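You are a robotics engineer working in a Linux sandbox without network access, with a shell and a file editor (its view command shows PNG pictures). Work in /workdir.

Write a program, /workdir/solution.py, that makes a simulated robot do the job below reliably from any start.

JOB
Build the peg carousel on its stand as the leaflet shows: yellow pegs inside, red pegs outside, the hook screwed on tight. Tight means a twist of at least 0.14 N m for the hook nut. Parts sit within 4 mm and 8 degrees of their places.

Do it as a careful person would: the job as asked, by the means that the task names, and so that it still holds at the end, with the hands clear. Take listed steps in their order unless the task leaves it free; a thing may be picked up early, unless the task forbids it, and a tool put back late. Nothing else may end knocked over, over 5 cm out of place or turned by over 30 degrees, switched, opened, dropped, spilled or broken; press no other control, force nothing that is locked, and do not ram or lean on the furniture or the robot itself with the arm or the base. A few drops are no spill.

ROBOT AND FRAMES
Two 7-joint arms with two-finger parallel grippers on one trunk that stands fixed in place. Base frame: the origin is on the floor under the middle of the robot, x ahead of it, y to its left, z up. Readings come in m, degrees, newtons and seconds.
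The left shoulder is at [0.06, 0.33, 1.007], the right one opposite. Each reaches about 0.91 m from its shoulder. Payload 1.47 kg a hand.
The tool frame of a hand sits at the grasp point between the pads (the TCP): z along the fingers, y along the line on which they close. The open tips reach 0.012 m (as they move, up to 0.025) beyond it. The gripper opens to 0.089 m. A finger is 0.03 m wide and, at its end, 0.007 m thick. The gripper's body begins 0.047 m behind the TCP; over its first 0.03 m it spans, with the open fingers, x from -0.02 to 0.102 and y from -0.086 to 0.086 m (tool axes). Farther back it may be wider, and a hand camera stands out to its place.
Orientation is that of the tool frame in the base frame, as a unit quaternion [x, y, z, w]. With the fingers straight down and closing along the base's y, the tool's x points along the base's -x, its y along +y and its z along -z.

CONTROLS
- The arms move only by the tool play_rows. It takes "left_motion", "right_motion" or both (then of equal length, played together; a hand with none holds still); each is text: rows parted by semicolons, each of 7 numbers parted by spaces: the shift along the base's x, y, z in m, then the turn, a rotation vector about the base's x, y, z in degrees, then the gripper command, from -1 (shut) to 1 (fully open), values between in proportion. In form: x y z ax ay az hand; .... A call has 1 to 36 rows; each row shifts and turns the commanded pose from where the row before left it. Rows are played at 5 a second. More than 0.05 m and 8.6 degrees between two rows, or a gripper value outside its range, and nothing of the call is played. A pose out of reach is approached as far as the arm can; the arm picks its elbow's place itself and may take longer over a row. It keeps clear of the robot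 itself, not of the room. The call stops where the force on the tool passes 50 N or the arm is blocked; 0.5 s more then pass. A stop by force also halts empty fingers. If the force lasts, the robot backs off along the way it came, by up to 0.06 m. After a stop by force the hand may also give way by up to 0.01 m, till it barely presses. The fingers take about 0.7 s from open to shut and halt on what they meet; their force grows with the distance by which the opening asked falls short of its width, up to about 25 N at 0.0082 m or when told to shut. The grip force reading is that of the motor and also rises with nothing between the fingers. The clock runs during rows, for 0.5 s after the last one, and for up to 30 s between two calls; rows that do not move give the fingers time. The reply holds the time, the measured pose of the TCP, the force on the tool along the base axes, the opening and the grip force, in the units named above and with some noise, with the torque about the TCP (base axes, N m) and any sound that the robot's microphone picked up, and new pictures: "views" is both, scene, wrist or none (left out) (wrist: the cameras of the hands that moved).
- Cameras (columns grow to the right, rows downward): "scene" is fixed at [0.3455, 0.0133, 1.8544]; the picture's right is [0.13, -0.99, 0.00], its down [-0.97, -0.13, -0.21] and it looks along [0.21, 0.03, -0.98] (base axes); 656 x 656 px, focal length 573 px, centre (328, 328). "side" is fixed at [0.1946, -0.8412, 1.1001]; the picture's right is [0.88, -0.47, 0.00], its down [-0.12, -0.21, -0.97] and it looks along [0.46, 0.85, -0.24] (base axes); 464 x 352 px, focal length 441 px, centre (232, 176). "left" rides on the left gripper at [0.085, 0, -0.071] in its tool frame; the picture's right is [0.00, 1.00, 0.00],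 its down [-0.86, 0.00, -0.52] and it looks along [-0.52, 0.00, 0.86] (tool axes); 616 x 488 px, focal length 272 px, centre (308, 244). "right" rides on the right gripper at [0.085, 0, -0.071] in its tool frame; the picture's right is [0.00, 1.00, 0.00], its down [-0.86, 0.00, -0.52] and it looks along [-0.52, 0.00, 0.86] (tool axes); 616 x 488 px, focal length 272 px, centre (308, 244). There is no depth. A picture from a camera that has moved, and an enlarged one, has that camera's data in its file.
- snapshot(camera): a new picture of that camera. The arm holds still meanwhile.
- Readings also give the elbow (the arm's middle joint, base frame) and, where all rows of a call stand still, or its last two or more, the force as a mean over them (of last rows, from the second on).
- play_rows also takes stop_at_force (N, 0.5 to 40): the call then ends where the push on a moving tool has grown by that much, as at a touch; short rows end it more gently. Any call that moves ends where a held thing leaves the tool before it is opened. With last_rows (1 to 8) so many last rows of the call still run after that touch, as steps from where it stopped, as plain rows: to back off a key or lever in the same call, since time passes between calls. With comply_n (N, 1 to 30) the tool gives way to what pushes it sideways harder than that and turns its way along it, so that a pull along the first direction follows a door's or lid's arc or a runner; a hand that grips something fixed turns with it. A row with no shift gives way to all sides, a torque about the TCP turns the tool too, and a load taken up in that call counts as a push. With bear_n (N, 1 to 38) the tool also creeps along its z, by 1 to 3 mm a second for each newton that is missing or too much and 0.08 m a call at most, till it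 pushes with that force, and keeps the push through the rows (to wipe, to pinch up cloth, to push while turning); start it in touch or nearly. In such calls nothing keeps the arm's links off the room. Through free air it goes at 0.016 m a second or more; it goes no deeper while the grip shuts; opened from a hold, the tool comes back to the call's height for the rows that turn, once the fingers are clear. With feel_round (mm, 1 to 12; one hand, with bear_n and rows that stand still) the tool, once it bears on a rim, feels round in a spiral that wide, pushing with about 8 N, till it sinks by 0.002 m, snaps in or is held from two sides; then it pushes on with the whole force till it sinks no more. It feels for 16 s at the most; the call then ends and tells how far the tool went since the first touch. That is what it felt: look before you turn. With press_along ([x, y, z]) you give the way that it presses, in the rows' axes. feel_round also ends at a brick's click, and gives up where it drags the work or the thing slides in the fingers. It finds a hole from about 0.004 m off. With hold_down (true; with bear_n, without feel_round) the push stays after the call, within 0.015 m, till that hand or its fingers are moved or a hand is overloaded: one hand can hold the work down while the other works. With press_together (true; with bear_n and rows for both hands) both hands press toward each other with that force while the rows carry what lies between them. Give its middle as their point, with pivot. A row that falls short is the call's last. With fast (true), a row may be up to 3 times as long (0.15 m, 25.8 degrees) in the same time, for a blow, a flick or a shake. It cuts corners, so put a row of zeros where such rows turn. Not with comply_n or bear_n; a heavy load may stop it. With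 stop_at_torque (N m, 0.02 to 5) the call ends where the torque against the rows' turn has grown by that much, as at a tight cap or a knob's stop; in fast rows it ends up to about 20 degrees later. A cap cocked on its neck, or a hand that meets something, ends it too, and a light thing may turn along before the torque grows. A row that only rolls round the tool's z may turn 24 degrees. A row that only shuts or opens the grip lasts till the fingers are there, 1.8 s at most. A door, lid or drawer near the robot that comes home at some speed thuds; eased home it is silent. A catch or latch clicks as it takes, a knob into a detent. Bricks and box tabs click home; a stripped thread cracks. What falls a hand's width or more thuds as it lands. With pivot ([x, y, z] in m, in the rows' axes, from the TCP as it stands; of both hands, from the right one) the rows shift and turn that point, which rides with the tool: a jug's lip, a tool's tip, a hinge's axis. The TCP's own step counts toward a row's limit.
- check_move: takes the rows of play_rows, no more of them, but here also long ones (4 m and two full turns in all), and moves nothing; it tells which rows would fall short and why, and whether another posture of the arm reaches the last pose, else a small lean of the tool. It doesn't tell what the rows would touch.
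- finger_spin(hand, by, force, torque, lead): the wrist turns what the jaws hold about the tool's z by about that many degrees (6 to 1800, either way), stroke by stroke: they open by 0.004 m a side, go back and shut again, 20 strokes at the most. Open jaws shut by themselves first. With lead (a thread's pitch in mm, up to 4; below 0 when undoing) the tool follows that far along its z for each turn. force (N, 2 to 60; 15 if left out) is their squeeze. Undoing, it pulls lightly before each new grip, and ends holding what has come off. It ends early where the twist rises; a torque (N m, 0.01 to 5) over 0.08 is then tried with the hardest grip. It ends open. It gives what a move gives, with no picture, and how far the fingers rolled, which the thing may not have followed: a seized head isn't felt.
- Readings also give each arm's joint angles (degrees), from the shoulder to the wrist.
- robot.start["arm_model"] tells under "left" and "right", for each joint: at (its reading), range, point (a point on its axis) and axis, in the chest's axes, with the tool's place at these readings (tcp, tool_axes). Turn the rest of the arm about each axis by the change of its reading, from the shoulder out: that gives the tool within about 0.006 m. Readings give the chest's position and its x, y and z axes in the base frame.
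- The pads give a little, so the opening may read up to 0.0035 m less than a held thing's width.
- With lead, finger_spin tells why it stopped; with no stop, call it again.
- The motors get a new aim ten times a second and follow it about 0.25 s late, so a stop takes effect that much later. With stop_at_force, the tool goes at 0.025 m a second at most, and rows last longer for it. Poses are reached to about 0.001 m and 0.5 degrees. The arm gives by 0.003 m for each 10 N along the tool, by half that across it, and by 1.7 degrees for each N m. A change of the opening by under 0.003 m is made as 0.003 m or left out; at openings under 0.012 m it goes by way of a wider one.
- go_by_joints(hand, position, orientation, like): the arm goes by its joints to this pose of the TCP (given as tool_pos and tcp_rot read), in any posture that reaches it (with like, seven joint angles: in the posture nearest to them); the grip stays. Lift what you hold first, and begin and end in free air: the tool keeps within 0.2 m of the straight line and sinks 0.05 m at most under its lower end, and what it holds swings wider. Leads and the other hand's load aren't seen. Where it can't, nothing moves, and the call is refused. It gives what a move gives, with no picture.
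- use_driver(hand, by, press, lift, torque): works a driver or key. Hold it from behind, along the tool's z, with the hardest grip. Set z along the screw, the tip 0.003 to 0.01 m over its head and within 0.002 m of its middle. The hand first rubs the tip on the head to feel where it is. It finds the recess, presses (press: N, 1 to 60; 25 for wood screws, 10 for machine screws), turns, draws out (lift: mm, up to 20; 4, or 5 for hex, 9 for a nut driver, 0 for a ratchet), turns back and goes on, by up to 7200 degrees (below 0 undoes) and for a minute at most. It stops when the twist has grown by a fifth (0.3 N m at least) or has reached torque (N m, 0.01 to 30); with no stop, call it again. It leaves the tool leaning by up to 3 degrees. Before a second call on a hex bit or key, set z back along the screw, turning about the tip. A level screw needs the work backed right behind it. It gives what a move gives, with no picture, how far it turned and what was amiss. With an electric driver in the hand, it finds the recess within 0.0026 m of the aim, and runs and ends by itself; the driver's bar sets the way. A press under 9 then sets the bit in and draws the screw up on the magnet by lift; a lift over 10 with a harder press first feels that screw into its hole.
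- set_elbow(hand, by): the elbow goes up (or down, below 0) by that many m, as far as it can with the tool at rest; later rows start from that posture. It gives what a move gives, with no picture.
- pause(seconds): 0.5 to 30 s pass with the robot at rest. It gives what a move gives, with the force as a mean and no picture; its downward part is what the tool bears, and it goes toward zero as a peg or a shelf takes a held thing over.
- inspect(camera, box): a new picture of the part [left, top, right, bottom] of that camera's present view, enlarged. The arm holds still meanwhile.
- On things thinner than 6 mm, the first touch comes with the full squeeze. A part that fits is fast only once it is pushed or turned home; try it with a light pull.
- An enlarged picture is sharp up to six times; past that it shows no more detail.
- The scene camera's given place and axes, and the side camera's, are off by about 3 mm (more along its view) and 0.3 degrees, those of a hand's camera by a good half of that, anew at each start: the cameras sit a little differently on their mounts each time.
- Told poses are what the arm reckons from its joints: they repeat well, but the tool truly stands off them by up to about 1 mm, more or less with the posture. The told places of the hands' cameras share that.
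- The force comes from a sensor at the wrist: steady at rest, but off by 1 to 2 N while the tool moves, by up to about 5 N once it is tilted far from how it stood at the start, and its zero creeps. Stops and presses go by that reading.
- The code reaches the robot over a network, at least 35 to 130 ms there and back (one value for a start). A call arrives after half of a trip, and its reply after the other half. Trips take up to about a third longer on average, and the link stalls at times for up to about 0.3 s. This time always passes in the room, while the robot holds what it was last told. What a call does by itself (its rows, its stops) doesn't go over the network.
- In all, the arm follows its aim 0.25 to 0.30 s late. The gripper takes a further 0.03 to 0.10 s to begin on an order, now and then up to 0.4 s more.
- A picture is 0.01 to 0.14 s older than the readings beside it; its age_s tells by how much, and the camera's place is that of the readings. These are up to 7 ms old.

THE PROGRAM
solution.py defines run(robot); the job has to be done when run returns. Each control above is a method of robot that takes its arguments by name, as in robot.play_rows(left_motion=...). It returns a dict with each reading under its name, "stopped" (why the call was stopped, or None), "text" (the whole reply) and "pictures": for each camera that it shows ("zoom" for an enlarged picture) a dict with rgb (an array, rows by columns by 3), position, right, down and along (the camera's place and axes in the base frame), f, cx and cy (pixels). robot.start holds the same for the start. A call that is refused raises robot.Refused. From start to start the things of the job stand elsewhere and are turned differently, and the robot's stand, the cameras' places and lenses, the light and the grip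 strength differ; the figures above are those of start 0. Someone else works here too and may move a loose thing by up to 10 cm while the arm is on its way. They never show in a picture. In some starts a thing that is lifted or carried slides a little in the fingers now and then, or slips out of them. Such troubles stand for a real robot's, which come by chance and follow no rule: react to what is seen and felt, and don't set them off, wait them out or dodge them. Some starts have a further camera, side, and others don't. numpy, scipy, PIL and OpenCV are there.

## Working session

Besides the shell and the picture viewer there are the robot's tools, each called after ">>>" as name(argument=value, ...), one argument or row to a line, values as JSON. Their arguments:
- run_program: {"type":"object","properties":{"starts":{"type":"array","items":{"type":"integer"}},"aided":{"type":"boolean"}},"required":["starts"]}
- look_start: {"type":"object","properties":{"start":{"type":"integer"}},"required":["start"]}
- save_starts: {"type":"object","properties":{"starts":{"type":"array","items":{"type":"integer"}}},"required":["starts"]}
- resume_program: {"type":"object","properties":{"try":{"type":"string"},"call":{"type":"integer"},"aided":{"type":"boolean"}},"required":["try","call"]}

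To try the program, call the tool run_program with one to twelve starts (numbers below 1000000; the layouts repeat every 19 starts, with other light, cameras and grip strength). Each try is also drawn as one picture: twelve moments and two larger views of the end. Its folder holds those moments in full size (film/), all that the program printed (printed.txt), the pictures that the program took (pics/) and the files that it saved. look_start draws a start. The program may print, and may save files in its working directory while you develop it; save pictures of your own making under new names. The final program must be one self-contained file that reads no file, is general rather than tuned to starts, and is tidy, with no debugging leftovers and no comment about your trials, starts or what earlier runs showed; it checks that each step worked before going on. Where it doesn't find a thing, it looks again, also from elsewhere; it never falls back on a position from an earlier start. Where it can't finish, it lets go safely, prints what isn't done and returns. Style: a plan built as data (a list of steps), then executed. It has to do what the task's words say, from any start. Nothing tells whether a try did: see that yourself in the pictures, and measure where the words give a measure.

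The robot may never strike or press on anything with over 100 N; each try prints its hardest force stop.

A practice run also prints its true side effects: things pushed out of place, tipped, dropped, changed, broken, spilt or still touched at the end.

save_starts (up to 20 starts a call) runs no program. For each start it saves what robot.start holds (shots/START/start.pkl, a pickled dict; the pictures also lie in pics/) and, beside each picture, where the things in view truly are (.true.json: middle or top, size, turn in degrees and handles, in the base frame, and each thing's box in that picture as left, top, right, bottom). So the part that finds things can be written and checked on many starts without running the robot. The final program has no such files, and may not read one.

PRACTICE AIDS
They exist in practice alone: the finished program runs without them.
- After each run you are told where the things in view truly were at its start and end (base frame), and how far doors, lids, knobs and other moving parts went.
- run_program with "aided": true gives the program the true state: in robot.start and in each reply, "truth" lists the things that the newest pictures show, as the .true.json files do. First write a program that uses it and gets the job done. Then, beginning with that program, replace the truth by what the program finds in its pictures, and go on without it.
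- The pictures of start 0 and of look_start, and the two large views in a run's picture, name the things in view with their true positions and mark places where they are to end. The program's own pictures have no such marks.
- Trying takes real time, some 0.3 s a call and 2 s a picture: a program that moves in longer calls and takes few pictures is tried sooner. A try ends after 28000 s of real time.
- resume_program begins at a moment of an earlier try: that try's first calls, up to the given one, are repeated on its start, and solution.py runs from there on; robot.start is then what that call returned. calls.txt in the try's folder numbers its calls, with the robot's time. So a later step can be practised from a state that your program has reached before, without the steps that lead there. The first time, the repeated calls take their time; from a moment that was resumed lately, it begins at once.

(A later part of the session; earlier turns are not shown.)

>>> run_program(
  starts=[124,127,128,129,130,131,132,133],
  aided=false,
)

```text
start 124: the program ran to its end; ended at 1424 s after 775 calls; force stops 0; side effects: none; picture: runs/045_start124/film.png
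truly, at the start (base frame, m): carousel arm middle [0.608, 0.424, 0.752], turned 110.0 degrees; hanging peg middle [0.564, -0.354, 0.779], turned 88.0 degrees; hanging peg middle [0.57, -0.455, 0.77], turned -91.0 degrees; carousel arm middle [0.633, 0.295, 0.78], turned 172.0 degrees; hanging peg middle [0.659, 0.123, 0.779], turned 166.0 degrees; hanging peg middle [0.479, -0.295, 0.779], turned -79.0 degrees; carousel arm middle [0.5, 0.231, 0.756], turned 40.0 degrees; hanging peg middle [0.682, -0.43, 0.779], turned -162.0 degrees; hanging peg middle [0.517, 0.003, 0.779], turned 126.0 degrees; carousel arm middle [0.625, 0.258, 0.768], turned 0.0 degrees; hanging peg middle [0.454, -0.362, 0.779], turned 3.0 degrees; hanging peg middle [0.536, -0.403, 0.779], turned -140.0 degrees; carousel arm middle [0.625, 0.214, 0.768], turned 0.0 degrees; hanging peg middle [0.493, -0.161, 0.779], turned -3.0 degrees; hanging peg middle [0.729, -0.282, 0.779], turned -148.0 degrees; carousel arm middle [0.555, 0.108, 0.756], turned 97.0 degrees
truly, at the end (base frame, m): carousel arm middle [0.565, -0.045, 0.815], turned -153.0 degrees; hanging peg middle [0.564, 0.027, 0.811], turned -28.0 degrees; hanging peg middle [0.632, 0.113, 0.811], turned -95.0 degrees; carousel arm middle [0.696, -0.046, 0.815], turned -28.0 degrees; hanging peg middle [0.629, -0.086, 0.811], turned -91.0 degrees; hanging peg middle [0.737, 0.05, 0.811], turned 29.0 degrees; carousel arm middle [0.695, 0.026, 0.815], turned 29.0 degrees; hanging peg middle [0.697, -0.047, 0.811], turned 155.0 degrees; hanging peg middle [0.522, -0.067, 0.811], turned 27.0 degrees; carousel arm middle [0.631, 0.064, 0.815], turned 90.0 degrees; hanging peg middle [0.631, 0.066, 0.811], turned -92.0 degrees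; hanging peg middle [0.523, 0.049, 0.811], turned -27.0 degrees; carousel arm middle [0.629, -0.085, 0.815], turned -91.0 degrees; hanging peg middle [0.697, 0.027, 0.811], turned 29.0 degrees; hanging peg middle [0.628, -0.133, 0.811], turned -87.0 degrees; carousel arm middle [0.566, 0.026, 0.815], turned 152.0 degrees
Setback: the arm slipped out of the fingers.
Setback: the arm is not where it was.
The carousel is built.
real 2515 s, cpu 180 s, calls 776

start 127: the program ran to its end; ended at 1255 s after 650 calls; force stops 0; side effects: none; picture: runs/045_start127/film.png
truly, at the start (base frame, m): carousel arm middle [0.722, 0.384, 0.752], turned 31.0 degrees; hanging peg middle [0.507, -0.449, 0.779], turned 58.0 degrees; hanging peg middle [0.547, -0.441, 0.779], turned -164.0 degrees; carousel arm middle [0.675, 0.296, 0.768], turned 0.0 degrees; hanging peg middle [0.755, -0.066, 0.779], turned -84.0 degrees; hanging peg middle [0.762, -0.415, 0.779], turned 93.0 degrees; carousel arm middle [0.675, 0.252, 0.768], turned 0.0 degrees; hanging peg middle [0.741, -0.352, 0.779], turned -157.0 degrees; hanging peg middle [0.544, -0.029, 0.779], turned -38.0 degrees; carousel arm middle [0.79, 0.219, 0.756], turned 76.0 degrees; hanging peg middle [0.608, -0.495, 0.779], turned -139.0 degrees; hanging peg middle [0.52, -0.28, 0.779], turned -53.0 degrees; carousel arm middle [0.639, 0.152, 0.771], turned -140.0 degrees; hanging peg middle [0.714, -0.265, 0.779], turned -59.0 degrees; hanging peg middle [0.665, -0.433, 0.779], turned -119.0 degrees; carousel arm middle [0.618, 0.067, 0.756], turned 152.0 degrees
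truly, at the end (base frame, m): carousel arm middle [0.743, -0.1, 0.815], turned -33.0 degrees; hanging peg middle [0.676, -0.136, 0.811], turned 87.0 degrees; hanging peg middle [0.571, -0.116, 0.811], turned -151.0 degrees; carousel arm middle [0.682, 0.015, 0.815], turned 89.0 degrees; hanging peg middle [0.682, 0.016, 0.811], turned 89.0 degrees; hanging peg middle [0.683, 0.062, 0.811], turned -92.0 degrees; carousel arm middle [0.616, -0.021, 0.815], turned 149.0 degrees; hanging peg middle [0.615, -0.02, 0.811], turned -33.0 degrees; hanging peg middle [0.575, 0.004, 0.811], turned 150.0 degrees; carousel arm middle [0.614, -0.094, 0.815], turned -153.0 degrees; hanging peg middle [0.744, -0.101, 0.811], turned -31.0 degrees; hanging peg middle [0.783, -0.126, 0.811], turned -34.0 degrees; carousel arm middle [0.676, -0.134, 0.815], turned -93.0 degrees; hanging peg middle [0.612, -0.094, 0.811], turned -153.0 degrees; hanging peg middle [0.788, -0.003, 0.811], turned -148.0 degrees; carousel arm middle [0.746, -0.026, 0.815], turned 28.0 degrees
The carousel is built.
real 2372 s, cpu 151 s, calls 651

start 128: the program ran to its end; ended at 1372 s after 726 calls; force stops 0; side effects: none; picture: runs/045_start128/film.png
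truly, at the start (base frame, m): carousel arm middle [0.707, 0.478, 0.751], turned -156.0 degrees; hanging peg middle [0.772, -0.182, 0.779], turned 40.0 degrees; hanging peg middle [0.766, -0.237, 0.779], turned 66.0 degrees; carousel arm middle [0.675, 0.396, 0.768], turned 0.0 degrees; hanging peg middle [0.539, -0.155, 0.779], turned 9.0 degrees; hanging peg middle [0.62, -0.211, 0.774], turned 99.0 degrees; carousel arm middle [0.562, 0.274, 0.756], turned 84.0 degrees; hanging peg middle [0.727, -0.342, 0.779], turned -135.0 degrees; hanging peg middle [0.751, 0.073, 0.779], turned -143.0 degrees; carousel arm middle [0.542, 0.414, 0.756], turned 131.0 degrees; hanging peg middle [0.726, -0.253, 0.779], turned -55.0 degrees; hanging peg middle [0.541, -0.352, 0.779], turned -67.0 degrees; carousel arm middle [0.68, 0.33, 0.771], turned -6.0 degrees; hanging peg middle [0.676, -0.016, 0.779], turned -178.0 degrees; hanging peg middle [0.605, -0.338, 0.779], turned -49.0 degrees; carousel arm middle [0.61, 0.172, 0.756], turned -100.0 degrees
truly, at the end (base frame, m): carousel arm middle [0.747, 0.073, 0.814], turned 26.0 degrees; hanging peg middle [0.616, 0.082, 0.811], turned -34.0 degrees; hanging peg middle [0.686, 0.162, 0.81], turned 87.0 degrees; carousel arm middle [0.742, -0.001, 0.814], turned -34.0 degrees; hanging peg middle [0.744, -0.002, 0.811], turned -33.0 degrees; hanging peg middle [0.672, -0.082, 0.811], turned 89.0 degrees; carousel arm middle [0.675, -0.034, 0.814], turned -94.0 degrees; hanging peg middle [0.612, 0.006, 0.811], turned -154.0 degrees; hanging peg middle [0.79, 0.094, 0.81], turned 25.0 degrees; carousel arm middle [0.618, 0.081, 0.814], turned 147.0 degrees; hanging peg middle [0.675, -0.036, 0.811], turned 86.0 degrees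; hanging peg middle [0.782, -0.027, 0.81], turned -34.0 degrees; carousel arm middle [0.614, 0.007, 0.814], turned -153.0 degrees; hanging peg middle [0.684, 0.117, 0.811], turned -91.0 degrees; hanging peg middle [0.577, 0.107, 0.811], turned 148.0 degrees; carousel arm middle [0.684, 0.115, 0.814], turned 87.0 degrees
The carousel is built.
real 2454 s, cpu 175 s, calls 726

start 129: the program ran to its end; ended at 1308 s after 678 calls; force stops 0; side effects: none; picture: runs/045_start129/film.png
truly, at the start (base frame, m): carousel arm middle [0.62, 0.377, 0.752], turned 25.0 degrees; hanging peg middle [0.441, -0.384, 0.779], turned 0.0 degrees; hanging peg middle [0.409, -0.419, 0.779], turned 23.0 degrees; carousel arm middle [0.449, 0.226, 0.756], turned -136.0 degrees; hanging peg middle [0.458, -0.066, 0.779], turned 61.0 degrees; hanging peg middle [0.619, -0.343, 0.779], turned -95.0 degrees; carousel arm middle [0.669, 0.244, 0.756], turned -151.0 degrees; hanging peg middle [0.598, -0.464, 0.779], turned 105.0 degrees; hanging peg middle [0.677, -0.243, 0.779], turned 12.0 degrees; carousel arm middle [0.475, 0.362, 0.752], turned 105.0 degrees; hanging peg middle [0.417, -0.31, 0.779], turned -137.0 degrees; hanging peg middle [0.505, -0.436, 0.779], turned -31.0 degrees; carousel arm middle [0.575, 0.164, 0.768], turned 0.0 degrees; hanging peg middle [0.646, -0.077, 0.779], turned 179.0 degrees; hanging peg middle [0.632, -0.303, 0.779], turned -24.0 degrees; carousel arm middle [0.504, 0.046, 0.756], turned -112.0 degrees
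truly, at the end (base frame, m): carousel arm middle [0.513, -0.092, 0.815], turned -154.0 degrees; hanging peg middle [0.643, -0.103, 0.811], turned -33.0 degrees; hanging peg middle [0.571, -0.182, 0.811], turned -93.0 degrees; carousel arm middle [0.518, -0.019, 0.815], turned 146.0 degrees; hanging peg middle [0.649, -0.027, 0.811], turned -158.0 degrees; hanging peg middle [0.69, -0.006, 0.811], turned 29.0 degrees; carousel arm middle [0.647, -0.027, 0.815], turned 26.0 degrees; hanging peg middle [0.575, -0.136, 0.811], turned -95.0 degrees; hanging peg middle [0.589, 0.062, 0.811], turned -91.0 degrees; carousel arm middle [0.642, -0.102, 0.815], turned -34.0 degrees; hanging peg middle [0.586, 0.016, 0.811], turned -91.0 degrees; hanging peg middle [0.47, -0.113, 0.811], turned 26.0 degrees; carousel arm middle [0.586, 0.014, 0.815], turned 86.0 degrees; hanging peg middle [0.517, -0.018, 0.811], turned 147.0 degrees; hanging peg middle [0.681, -0.129, 0.811], turned 146.0 degrees; carousel arm middle [0.575, -0.134, 0.815], turned -94.0 degrees
Setback: the red peg slipped out of the fingers.
The carousel is built.
real 2378 s, cpu 163 s, calls 679

start 130: the program ran to its end; ended at 1340 s after 686 calls; force stops 0; side effects: none; picture: runs/045_start130/film.png
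truly, at the start (base frame, m): carousel arm middle [0.637, 0.365, 0.769], turned 155.0 degrees; hanging peg middle [0.659, -0.379, 0.779], turned 106.0 degrees; hanging peg middle [0.654, -0.433, 0.779], turned -105.0 degrees; carousel arm middle [0.469, 0.198, 0.756], turned 77.0 degrees; hanging peg middle [0.595, -0.156, 0.779], turned -3.0 degrees; hanging peg middle [0.387, -0.353, 0.77], turned -19.0 degrees; carousel arm middle [0.507, 0.35, 0.769], turned 33.0 degrees; hanging peg middle [0.44, -0.324, 0.779], turned -75.0 degrees; hanging peg middle [0.51, -0.106, 0.779], turned -174.0 degrees; carousel arm middle [0.745, 0.254, 0.754], turned 130.0 degrees; hanging peg middle [0.679, -0.23, 0.779], turned -148.0 degrees; hanging peg middle [0.602, -0.448, 0.779], turned 157.0 degrees; carousel arm middle [0.575, 0.214, 0.768], turned 0.0 degrees; hanging peg middle [0.674, -0.152, 0.779], turned 68.0 degrees; hanging peg middle [0.605, -0.415, 0.779], turned -173.0 degrees; carousel arm middle [0.542, 0.076, 0.756], turned -22.0 degrees
truly, at the end (base frame, m): carousel arm middle [0.646, 0.025, 0.815], turned 28.0 degrees; hanging peg middle [0.514, 0.028, 0.811], turned 148.0 degrees; hanging peg middle [0.688, 0.047, 0.811], turned 29.0 degrees; carousel arm middle [0.516, 0.027, 0.815], turned 150.0 degrees; hanging peg middle [0.647, 0.025, 0.811], turned -153.0 degrees; hanging peg middle [0.583, 0.112, 0.811], turned 88.0 degrees; carousel arm middle [0.578, -0.085, 0.815], turned -92.0 degrees; hanging peg middle [0.513, -0.047, 0.811], turned 27.0 degrees; hanging peg middle [0.472, -0.069, 0.811], turned 28.0 degrees; carousel arm middle [0.514, -0.046, 0.815], turned -152.0 degrees; hanging peg middle [0.645, -0.05, 0.811], turned -29.0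 degrees; hanging peg middle [0.685, -0.073, 0.811], turned 144.0 degrees; carousel arm middle [0.582, 0.064, 0.815], turned 89.0 degrees; hanging peg middle [0.578, -0.087, 0.811], turned 88.0 degrees; hanging peg middle [0.474, 0.052, 0.811], turned 144.0 degrees; carousel arm middle [0.644, -0.049, 0.815], turned -31.0 degrees
The carousel is built.
real 2441 s, cpu 169 s, calls 687

start 131: the program ran to its end; ended at 1400 s after 763 calls; force stops 0; side effects: none; picture: runs/045_start131/film.png
truly, at the start (base frame, m): carousel arm middle [0.515, 0.3, 0.756], turned 119.0 degrees; hanging peg middle [0.523, -0.397, 0.779], turned 148.0 degrees; hanging peg middle [0.456, -0.276, 0.779], turned 173.0 degrees; carousel arm middle [0.68, 0.471, 0.751], turned -60.0 degrees; hanging peg middle [0.462, 0.091, 0.779], turned 148.0 degrees; hanging peg middle [0.561, -0.264, 0.779], turned 141.0 degrees; carousel arm middle [0.541, 0.403, 0.779], turned -26.0 degrees; hanging peg middle [0.459, -0.239, 0.779], turned -85.0 degrees; hanging peg middle [0.679, -0.122, 0.779], turned 33.0 degrees; carousel arm middle [0.675, 0.337, 0.771], turned 45.0 degrees; hanging peg middle [0.598, -0.357, 0.779], turned -137.0 degrees; hanging peg middle [0.686, -0.362, 0.779], turned 139.0 degrees; carousel arm middle [0.625, 0.264, 0.768], turned 0.0 degrees; hanging peg middle [0.453, -0.013, 0.779], turned 91.0 degrees; hanging peg middle [0.735, -0.197, 0.779], turned 56.0 degrees; carousel arm middle [0.638, 0.181, 0.756], turned 179.0 degrees
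truly, at the end (base frame, m): carousel arm middle [0.629, -0.034, 0.815], turned -91.0 degrees; hanging peg middle [0.566, 0.081, 0.811], turned -34.0 degrees; hanging peg middle [0.735, -0.024, 0.811], turned 145.0 degrees; carousel arm middle [0.696, 0.075, 0.815], turned 28.0 degrees; hanging peg middle [0.695, 0.0, 0.811], turned -35.0 degrees; hanging peg middle [0.738, 0.098, 0.811], turned -151.0 degrees; carousel arm middle [0.694, 0.001, 0.815], turned -32.0 degrees; hanging peg middle [0.634, 0.116, 0.811], turned 84.0 degrees; hanging peg middle [0.628, -0.082, 0.811], turned -91.0 degrees; carousel arm middle [0.564, 0.005, 0.815], turned -152.0 degrees; hanging peg middle [0.563, 0.005, 0.811], turned -154.0 degrees; hanging peg middle [0.527, 0.106, 0.811], turned -33.0 degrees; carousel arm middle [0.634, 0.114, 0.815], turned 87.0 degrees; hanging peg middle [0.698, 0.076, 0.811], turned 25.0 degrees; hanging peg middle [0.636, 0.162, 0.811], turned 86.0 degrees; carousel arm middle [0.567, 0.08, 0.815], turned 148.0 degrees
Setback: the yellow peg is not where it was.
The carousel is built.
real 2506 s, cpu 191 s, calls 764

start 132: the program ran to its end; ended at 1247 s after 642 calls; force stops 0; side effects: none; picture: runs/045_start132/film.png
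truly, at the start (base frame, m): carousel arm middle [0.563, 0.375, 0.771], turned 178.0 degrees; hanging peg middle [0.428, -0.35, 0.779], turned -104.0 degrees; hanging peg middle [0.632, -0.41, 0.779], turned -41.0 degrees; carousel arm middle [0.451, 0.359, 0.756], turned -116.0 degrees; hanging peg middle [0.418, -0.168, 0.779], turned -157.0 degrees; hanging peg middle [0.638, -0.232, 0.779], turned -157.0 degrees; carousel arm middle [0.575, 0.302, 0.768], turned 0.0 degrees; hanging peg middle [0.679, -0.378, 0.779], turned 161.0 degrees; hanging peg middle [0.455, 0.015, 0.779], turned 154.0 degrees; carousel arm middle [0.575, 0.258, 0.768], turned 0.0 degrees; hanging peg middle [0.541, -0.429, 0.779], turned -106.0 degrees; hanging peg middle [0.435, -0.298, 0.779], turned 22.0 degrees; carousel arm middle [0.575, 0.214, 0.768], turned 0.0 degrees; hanging peg middle [0.676, -0.086, 0.779], turned 99.0 degrees; hanging peg middle [0.495, -0.221, 0.779], turned 178.0 degrees; carousel arm middle [0.575, 0.17, 0.768], turned 0.0 degrees
truly, at the end (base frame, m): carousel arm middle [0.516, 0.027, 0.815], turned 150.0 degrees; hanging peg middle [0.582, 0.066, 0.811], turned 89.0 degrees; hanging peg middle [0.689, 0.046, 0.811], turned 26.0 degrees; carousel arm middle [0.646, 0.024, 0.815], turned 27.0 degrees; hanging peg middle [0.577, -0.086, 0.811], turned 88.0 degrees; hanging peg middle [0.583, 0.112, 0.811], turned -90.0 degrees; carousel arm middle [0.514, -0.045, 0.815], turned -152.0 degrees; hanging peg middle [0.645, -0.05, 0.811], turned 146.0 degrees; hanging peg middle [0.474, 0.051, 0.811], turned 153.0 degrees; carousel arm middle [0.582, 0.064, 0.815], turned 89.0 degrees; hanging peg middle [0.647, 0.025, 0.811], turned 26.0 degrees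; hanging peg middle [0.684, -0.074, 0.811], turned -31.0 degrees; carousel arm middle [0.577, -0.084, 0.815], turned -92.0 degrees; hanging peg middle [0.512, -0.046, 0.811], turned -154.0 degrees; hanging peg middle [0.575, -0.132, 0.811], turned 92.0 degrees; carousel arm middle [0.643, -0.049, 0.815], turned -32.0 degrees
The carousel is built.
real 2345 s, cpu 201 s, calls 643

start 133: the program ran to its end; ended at 1030 s after 530 calls; force stops 0; side effects: none; picture: runs/045_start133/film.png
truly, at the start (base frame, m): carousel arm middle [0.788, 0.211, 0.756], turned 65.0 degrees; hanging peg middle [0.485, -0.372, 0.77], turned -31.0 degrees; hanging peg middle [0.663, -0.309, 0.779], turned 42.0 degrees; carousel arm middle [0.531, 0.239, 0.754], turned 161.0 degrees; hanging peg middle [0.718, -0.161, 0.779], turned -52.0 degrees; hanging peg middle [0.737, -0.261, 0.779], turned 159.0 degrees; carousel arm middle [0.712, 0.311, 0.771], turned 6.0 degrees; hanging peg middle [0.62, -0.43, 0.779], turned -54.0 degrees; hanging peg middle [0.523, -0.034, 0.779], turned 48.0 degrees; carousel arm middle [0.675, 0.258, 0.768], turned 0.0 degrees; hanging peg middle [0.58, -0.419, 0.779], turned -84.0 degrees; hanging peg middle [0.542, -0.294, 0.779], turned 74.0 degrees; carousel arm middle [0.613, 0.421, 0.756], turned 172.0 degrees; hanging peg middle [0.732, -0.113, 0.779], turned 92.0 degrees; hanging peg middle [0.744, -0.329, 0.779], turned -150.0 degrees; carousel arm middle [0.626, 0.107, 0.756], turned 12.0 degrees
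truly, at the end (base frame, m): carousel arm middle [0.745, -0.047, 0.814], turned -30.0 degrees; hanging peg middle [0.485, -0.372, 0.77], turned -31.0 degrees; hanging peg middle [0.663, -0.309, 0.779], turned 42.0 degrees; carousel arm middle [0.745, 0.028, 0.814], turned 30.0 degrees; hanging peg middle [0.718, -0.161, 0.779], turned -52.0 degrees; hanging peg middle [0.737, -0.261, 0.779], turned 159.0 degrees; carousel arm middle [0.616, 0.027, 0.813], turned 150.0 degrees; hanging peg middle [0.62, -0.43, 0.779], turned -54.0 degrees; hanging peg middle [0.523, -0.034, 0.779], turned 48.0 degrees; carousel arm middle [0.616, -0.047, 0.814], turned -150.0 degrees; hanging peg middle [0.58, -0.419, 0.779], turned -84.0 degrees; hanging peg middle [0.542, -0.294, 0.779], turned 74.0 degrees; carousel arm middle [0.68, 0.065, 0.814], turned 90.0 degrees; hanging peg middle [0.732, -0.113, 0.779], turned 92.0 degrees; hanging peg middle [0.744, -0.329, 0.779], turned -150.0 degrees; carousel arm middle [0.681, -0.084, 0.814], turned -90.0 degrees
Setback: the arm has another side up than it seemed.
Setback: the arm has another side up than it seemed.
Setback: the arm has another side up than it seemed.
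Setback: the arm has another side up than it seemed.
Setback: the right arm has no free way.
Setback: the right arm has no free way.
Setback: the right arm has no free way.
Setback: the right arm has no free way.
Setback: the right arm has no free way.
Setback: the right arm has no free way.
Setback: the right arm has no free way.
Setback: the right arm has no free way.
Not done: start the hook on the stud; screw the hook tight; see that the carousel sits level; press the yellow pegs into the inner holes; press the red pegs into the outer holes; see that the carousel still sits level; look the carousel over with the hands clear.
real 1529 s, cpu 172 s, calls 531
```

```bash
cd /workdir && tail -n 90 runs/045_start133/diag.txt | cut -c1-220
```

```text
[391 702]    refit hook 1.04 104 [-0.5  0.  -0.   0.   0.1 -0.1]
[394 707]    seized 7.9 [0.2 0.  0.4] 28.0
[396 716] SETBACK in go : the right arm has no free way
[396 716] put away
[398 723]    far 104 76
[398 723]    in hand 1.16 [-2.4 -1.  -0.   0.2 -1.1 -0.6]
[400 728]    stop: stopped in row 14 (right hand): the force on the tool changed by as much as was asked; the commanded pose now lies on the row's line, as far along as 
[401 730]    stop: stopped in row 1 (right hand): the force on the tool changed by as much as was asked; the commanded pose now lies on the row's line, as far along as t
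[402 731]    lowered, left -0.4 [0.5 0.3 2.3] [-0.08  0.09  0.  ]
[405 735]    refit hook 1.14 108 [-0.1  0.2 -0.1  0.  -0.2 -0.9]
[406 740] level
[408 747]    star [0.61, 0.61, 0.6, 0.57, 0.61, 0.61, 0.61, 0.61, 0.52] 846 [ 0.1 -1.2 -0.5 -0.7 -0.3  0. ]
[408 747] CK 407 level
[408 747] bench [ 0.6798 -0.0099  0.8181] [30.2  0.   0. ] [-0.0201  0.0004 -0.069 ]
[408 747] CK 407 bench
[416 754] survey arm[] yellow peg[86, 89, 89, 90, 90, 94] red peg[87, 90, 91, 93, 97, 97] hook[114]
[416 754] CK 415 survey
[416 754] plan ('hook', array([0.559, 0.151, 0.75 ]), array([-135.,   -0.,   -0.]), 'r [0, 0, 57] ax1 f1 p0 op14 lean0 c1.7', '->', 0, 'r [0, 0, 57] ax1 f1 p0 op14 lean0 c1.3', []) 1.7s
[418 764]    refit hook 1.13 103 [ 0.1  0.1  0.  -0.  -0.2  0.1]
[421 769]    seized 7.9 [0.2 0.3 0.1] 28.0
[423 777] SETBACK in go : the right arm has no free way
[423 777] put away
[425 785]    far 100 79
[425 785]    in hand 0.96 [ 0.7  0.   0.3 -0.  -0.3 -0.1]
[427 790]    lowered, left -0.7 [ 0.1 -0.4  0.8] [-0.02  0.07 -0.01]
[430 793]    refit hook 1.00 103 [-1.  -0.3  0.1 -0.   0.1  0.1]
[431 799] level
[433 806]    star [0.59, 0.6, 0.6, 0.58, 0.6, 0.59, 0.59, 0.61, 0.55] 855 [ 0.1 -1.3 -0.1 -0.6 -0.5  0. ]
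[433 806] CK 432 level
[433 806] bench [ 0.6798 -0.0099  0.8181] [30.2  0.   0. ] [-0.0201  0.0004 -0.069 ]
[433 806] CK 432 bench
[441 813] survey arm[] yellow peg[86, 89, 89, 90, 90, 94] red peg[87, 90, 91, 93, 97, 97] hook[100]
[441 813] CK 440 survey
[441 813] plan ('hook', array([0.559, 0.15 , 0.749]), array([ 0.,  0., -0.]), 'r [0, 0, 57] ax1 f-1 p0 op14 lean0 c1.7', '->', 0, 'r [0, 0, 57] ax1 f-1 p0 op14 lean0 c1.9', []) 1.6s
[443 822]    refit hook 1.17 98 [ 1.5  0.7  0.1  0.1 -0.3 -0.1]
[446 828]    seized 7.9 [0.4 0.3 0.6] 27.9
[448 835] SETBACK in go : the right arm has no free way
[448 835] put away
[450 843]    far 102 81
[450 843]    in hand 1.00 [ 1.2  0.   0.1 -0.  -0.5 -0.1]
[452 848]    lowered, left -0.4 [-0.1 -0.6  0.4] [-0.03  0.05  0.  ]
[455 851]    refit hook 0.95 100 [ 0.9 -0.1 -0.1 -0.1 -0.3  0.1]
[456 857] level
[458 864]    star [0.61, 0.61, 0.61, 0.6, 0.61, 0.61, 0.61, 0.61, 0.55] 849 [ 0.2 -1.5 -0.5 -0.7 -0.3 -0. ]
[458 864] CK 457 level
[458 864] bench [ 0.6798 -0.0099  0.8181] [30.2  0.   0. ] [-0.0201  0.0004 -0.069 ]
[458 864] CK 457 bench
[466 872] survey arm[] yellow peg[86, 89, 89, 90, 90, 94] red peg[87, 90, 91, 93, 97, 97] hook[95]
[466 872] CK 465 survey
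[466 872] plan ('hook', array([0.558, 0.15 , 0.75 ]), array([-180.,   -1.,   -0.]), 'r [0, 0, 57] ax1 f1 p0 op14 lean1 c1.9', '->', 0, 'r [0, 0, 57] ax1 f1 p0 op14 lean0 c3.5', []) 1.8s
[468 881]    refit hook 1.19 102 [-1.7 -0.2  0.2 -0.1  0.4 -0.1]
[471 886]    seized 7.9 [ 0.3  0.1 -0.1] 27.3
[473 894] SETBACK in go : the right arm has no free way
[473 894] put away
[475 901]    far 104 79
[475 901]    in hand 1.14 [ 0.1 -0.7  0.5  0.1 -0.7 -0.4]
[477 906]    lowered, left -0.8 [-0.2 -0.3  2.2] [-0.14  0.09  0.  ]
[480 909]    refit hook 1.17 113 [ 0.2 -0.4  0.3 -0.1 -0.2 -0.8]
[481 914] level
[483 921]    star [0.6, 0.62, 0.6, 0.59, 0.59, 0.6, 0.6, 0.61, 0.54] 850 [ 0.2 -1.2 -0.3 -0.7 -0.3 -0. ]
[483 921] CK 482 level
[483 921] bench [ 0.6798 -0.0099  0.8181] [30.2  0.   0. ] [-0.0201  0.0004 -0.069 ]
[483 921] CK 482 bench
[491 929] survey arm[] yellow peg[86, 89, 89, 90, 90, 94] red peg[87, 90, 91, 93, 97, 97] hook[117]
[491 929] CK 490 survey
[491 929] plan ('hook', array([0.558, 0.15 , 0.75 ]), array([-136.,   -0.,   -0.]), 'r [0, 0, 57] ax1 f1 p0 op14 lean0 c2.4', '->', 0, 'r [0, 0, 57] ax1 f1 p0 op14 lean0 c1.4', []) 1.8s
[493 938]    refit hook 1.17 115 [ 0.1  0.3  0.   0.  -0.  -0.2]
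[496 943]    seized 7.9 [-0.1 -0.1  1.5] 28.4
[498 951] SETBACK in go : the right arm has no free way
[498 951] put away
[500 958]    far 104 77
[500 958]    in hand 1.17 [-0.2 -1.1  0.4  0.3 -0.5 -0.5]
[502 963]    lowered, left -0.6 [-0.5 -1.5  3.5] [-0.11  0.21  0.02]
[505 967]    refit hook 1.14 115 [ 0.2  0.1  0.1  0.  -0.  -0.9]
[506 972] level
[508 978]    star [0.61, 0.62, 0.61, 0.59, 0.61, 0.62, 0.61, 0.6, 0.52] 850 [ 0.  -1.3 -0.4 -0.7 -0.4 -0. ]
[508 978] CK 507 level
[508 978] bench [ 0.6798 -0.0099  0.8181] [30.2  0.   0. ] [-0.0201  0.0004 -0.069 ]
[508 978] CK 507 bench
[516 986] survey arm[] yellow peg[86, 89, 89, 90, 90, 94] red peg[87, 90, 91, 93, 97, 97] hook[114]
[516 986] CK 515 survey
[516 986] plan ('hook', array([0.559, 0.151, 0.75 ]), array([-136.,   -0.,   -0.]), 'r [0, 0, 57] ax1 f1 p0 op14 lean0 c1.8', '->', 0, 'r [0, 0, 57] ax1 f1 p0 op14 lean0 c2.6', []) 1.5s
[518 995]    refit hook 1.16 115 [-0.2 -0.1  0.2 -0.  -0.1 -0. ]
[521 1000]    seized 7.9 [0.  0.7 0.2] 28.3
[523 1008] SETBACK in go : the right arm has no free way
[523 1008] put away
[525 1016]    far 98 79
[525 1016]    in hand 1.01 [ 1.2  0.   0.5  0.  -0.4 -0. ]
[527 1021]    lowered, left -0.6 [-0.1  0.3  2.3] [-0.15  0.06 -0.01]
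[530 1024]    refit hook 0.97 104 [-0.5 -0.1 -0.  -0.1  0.7 -0.1]
```

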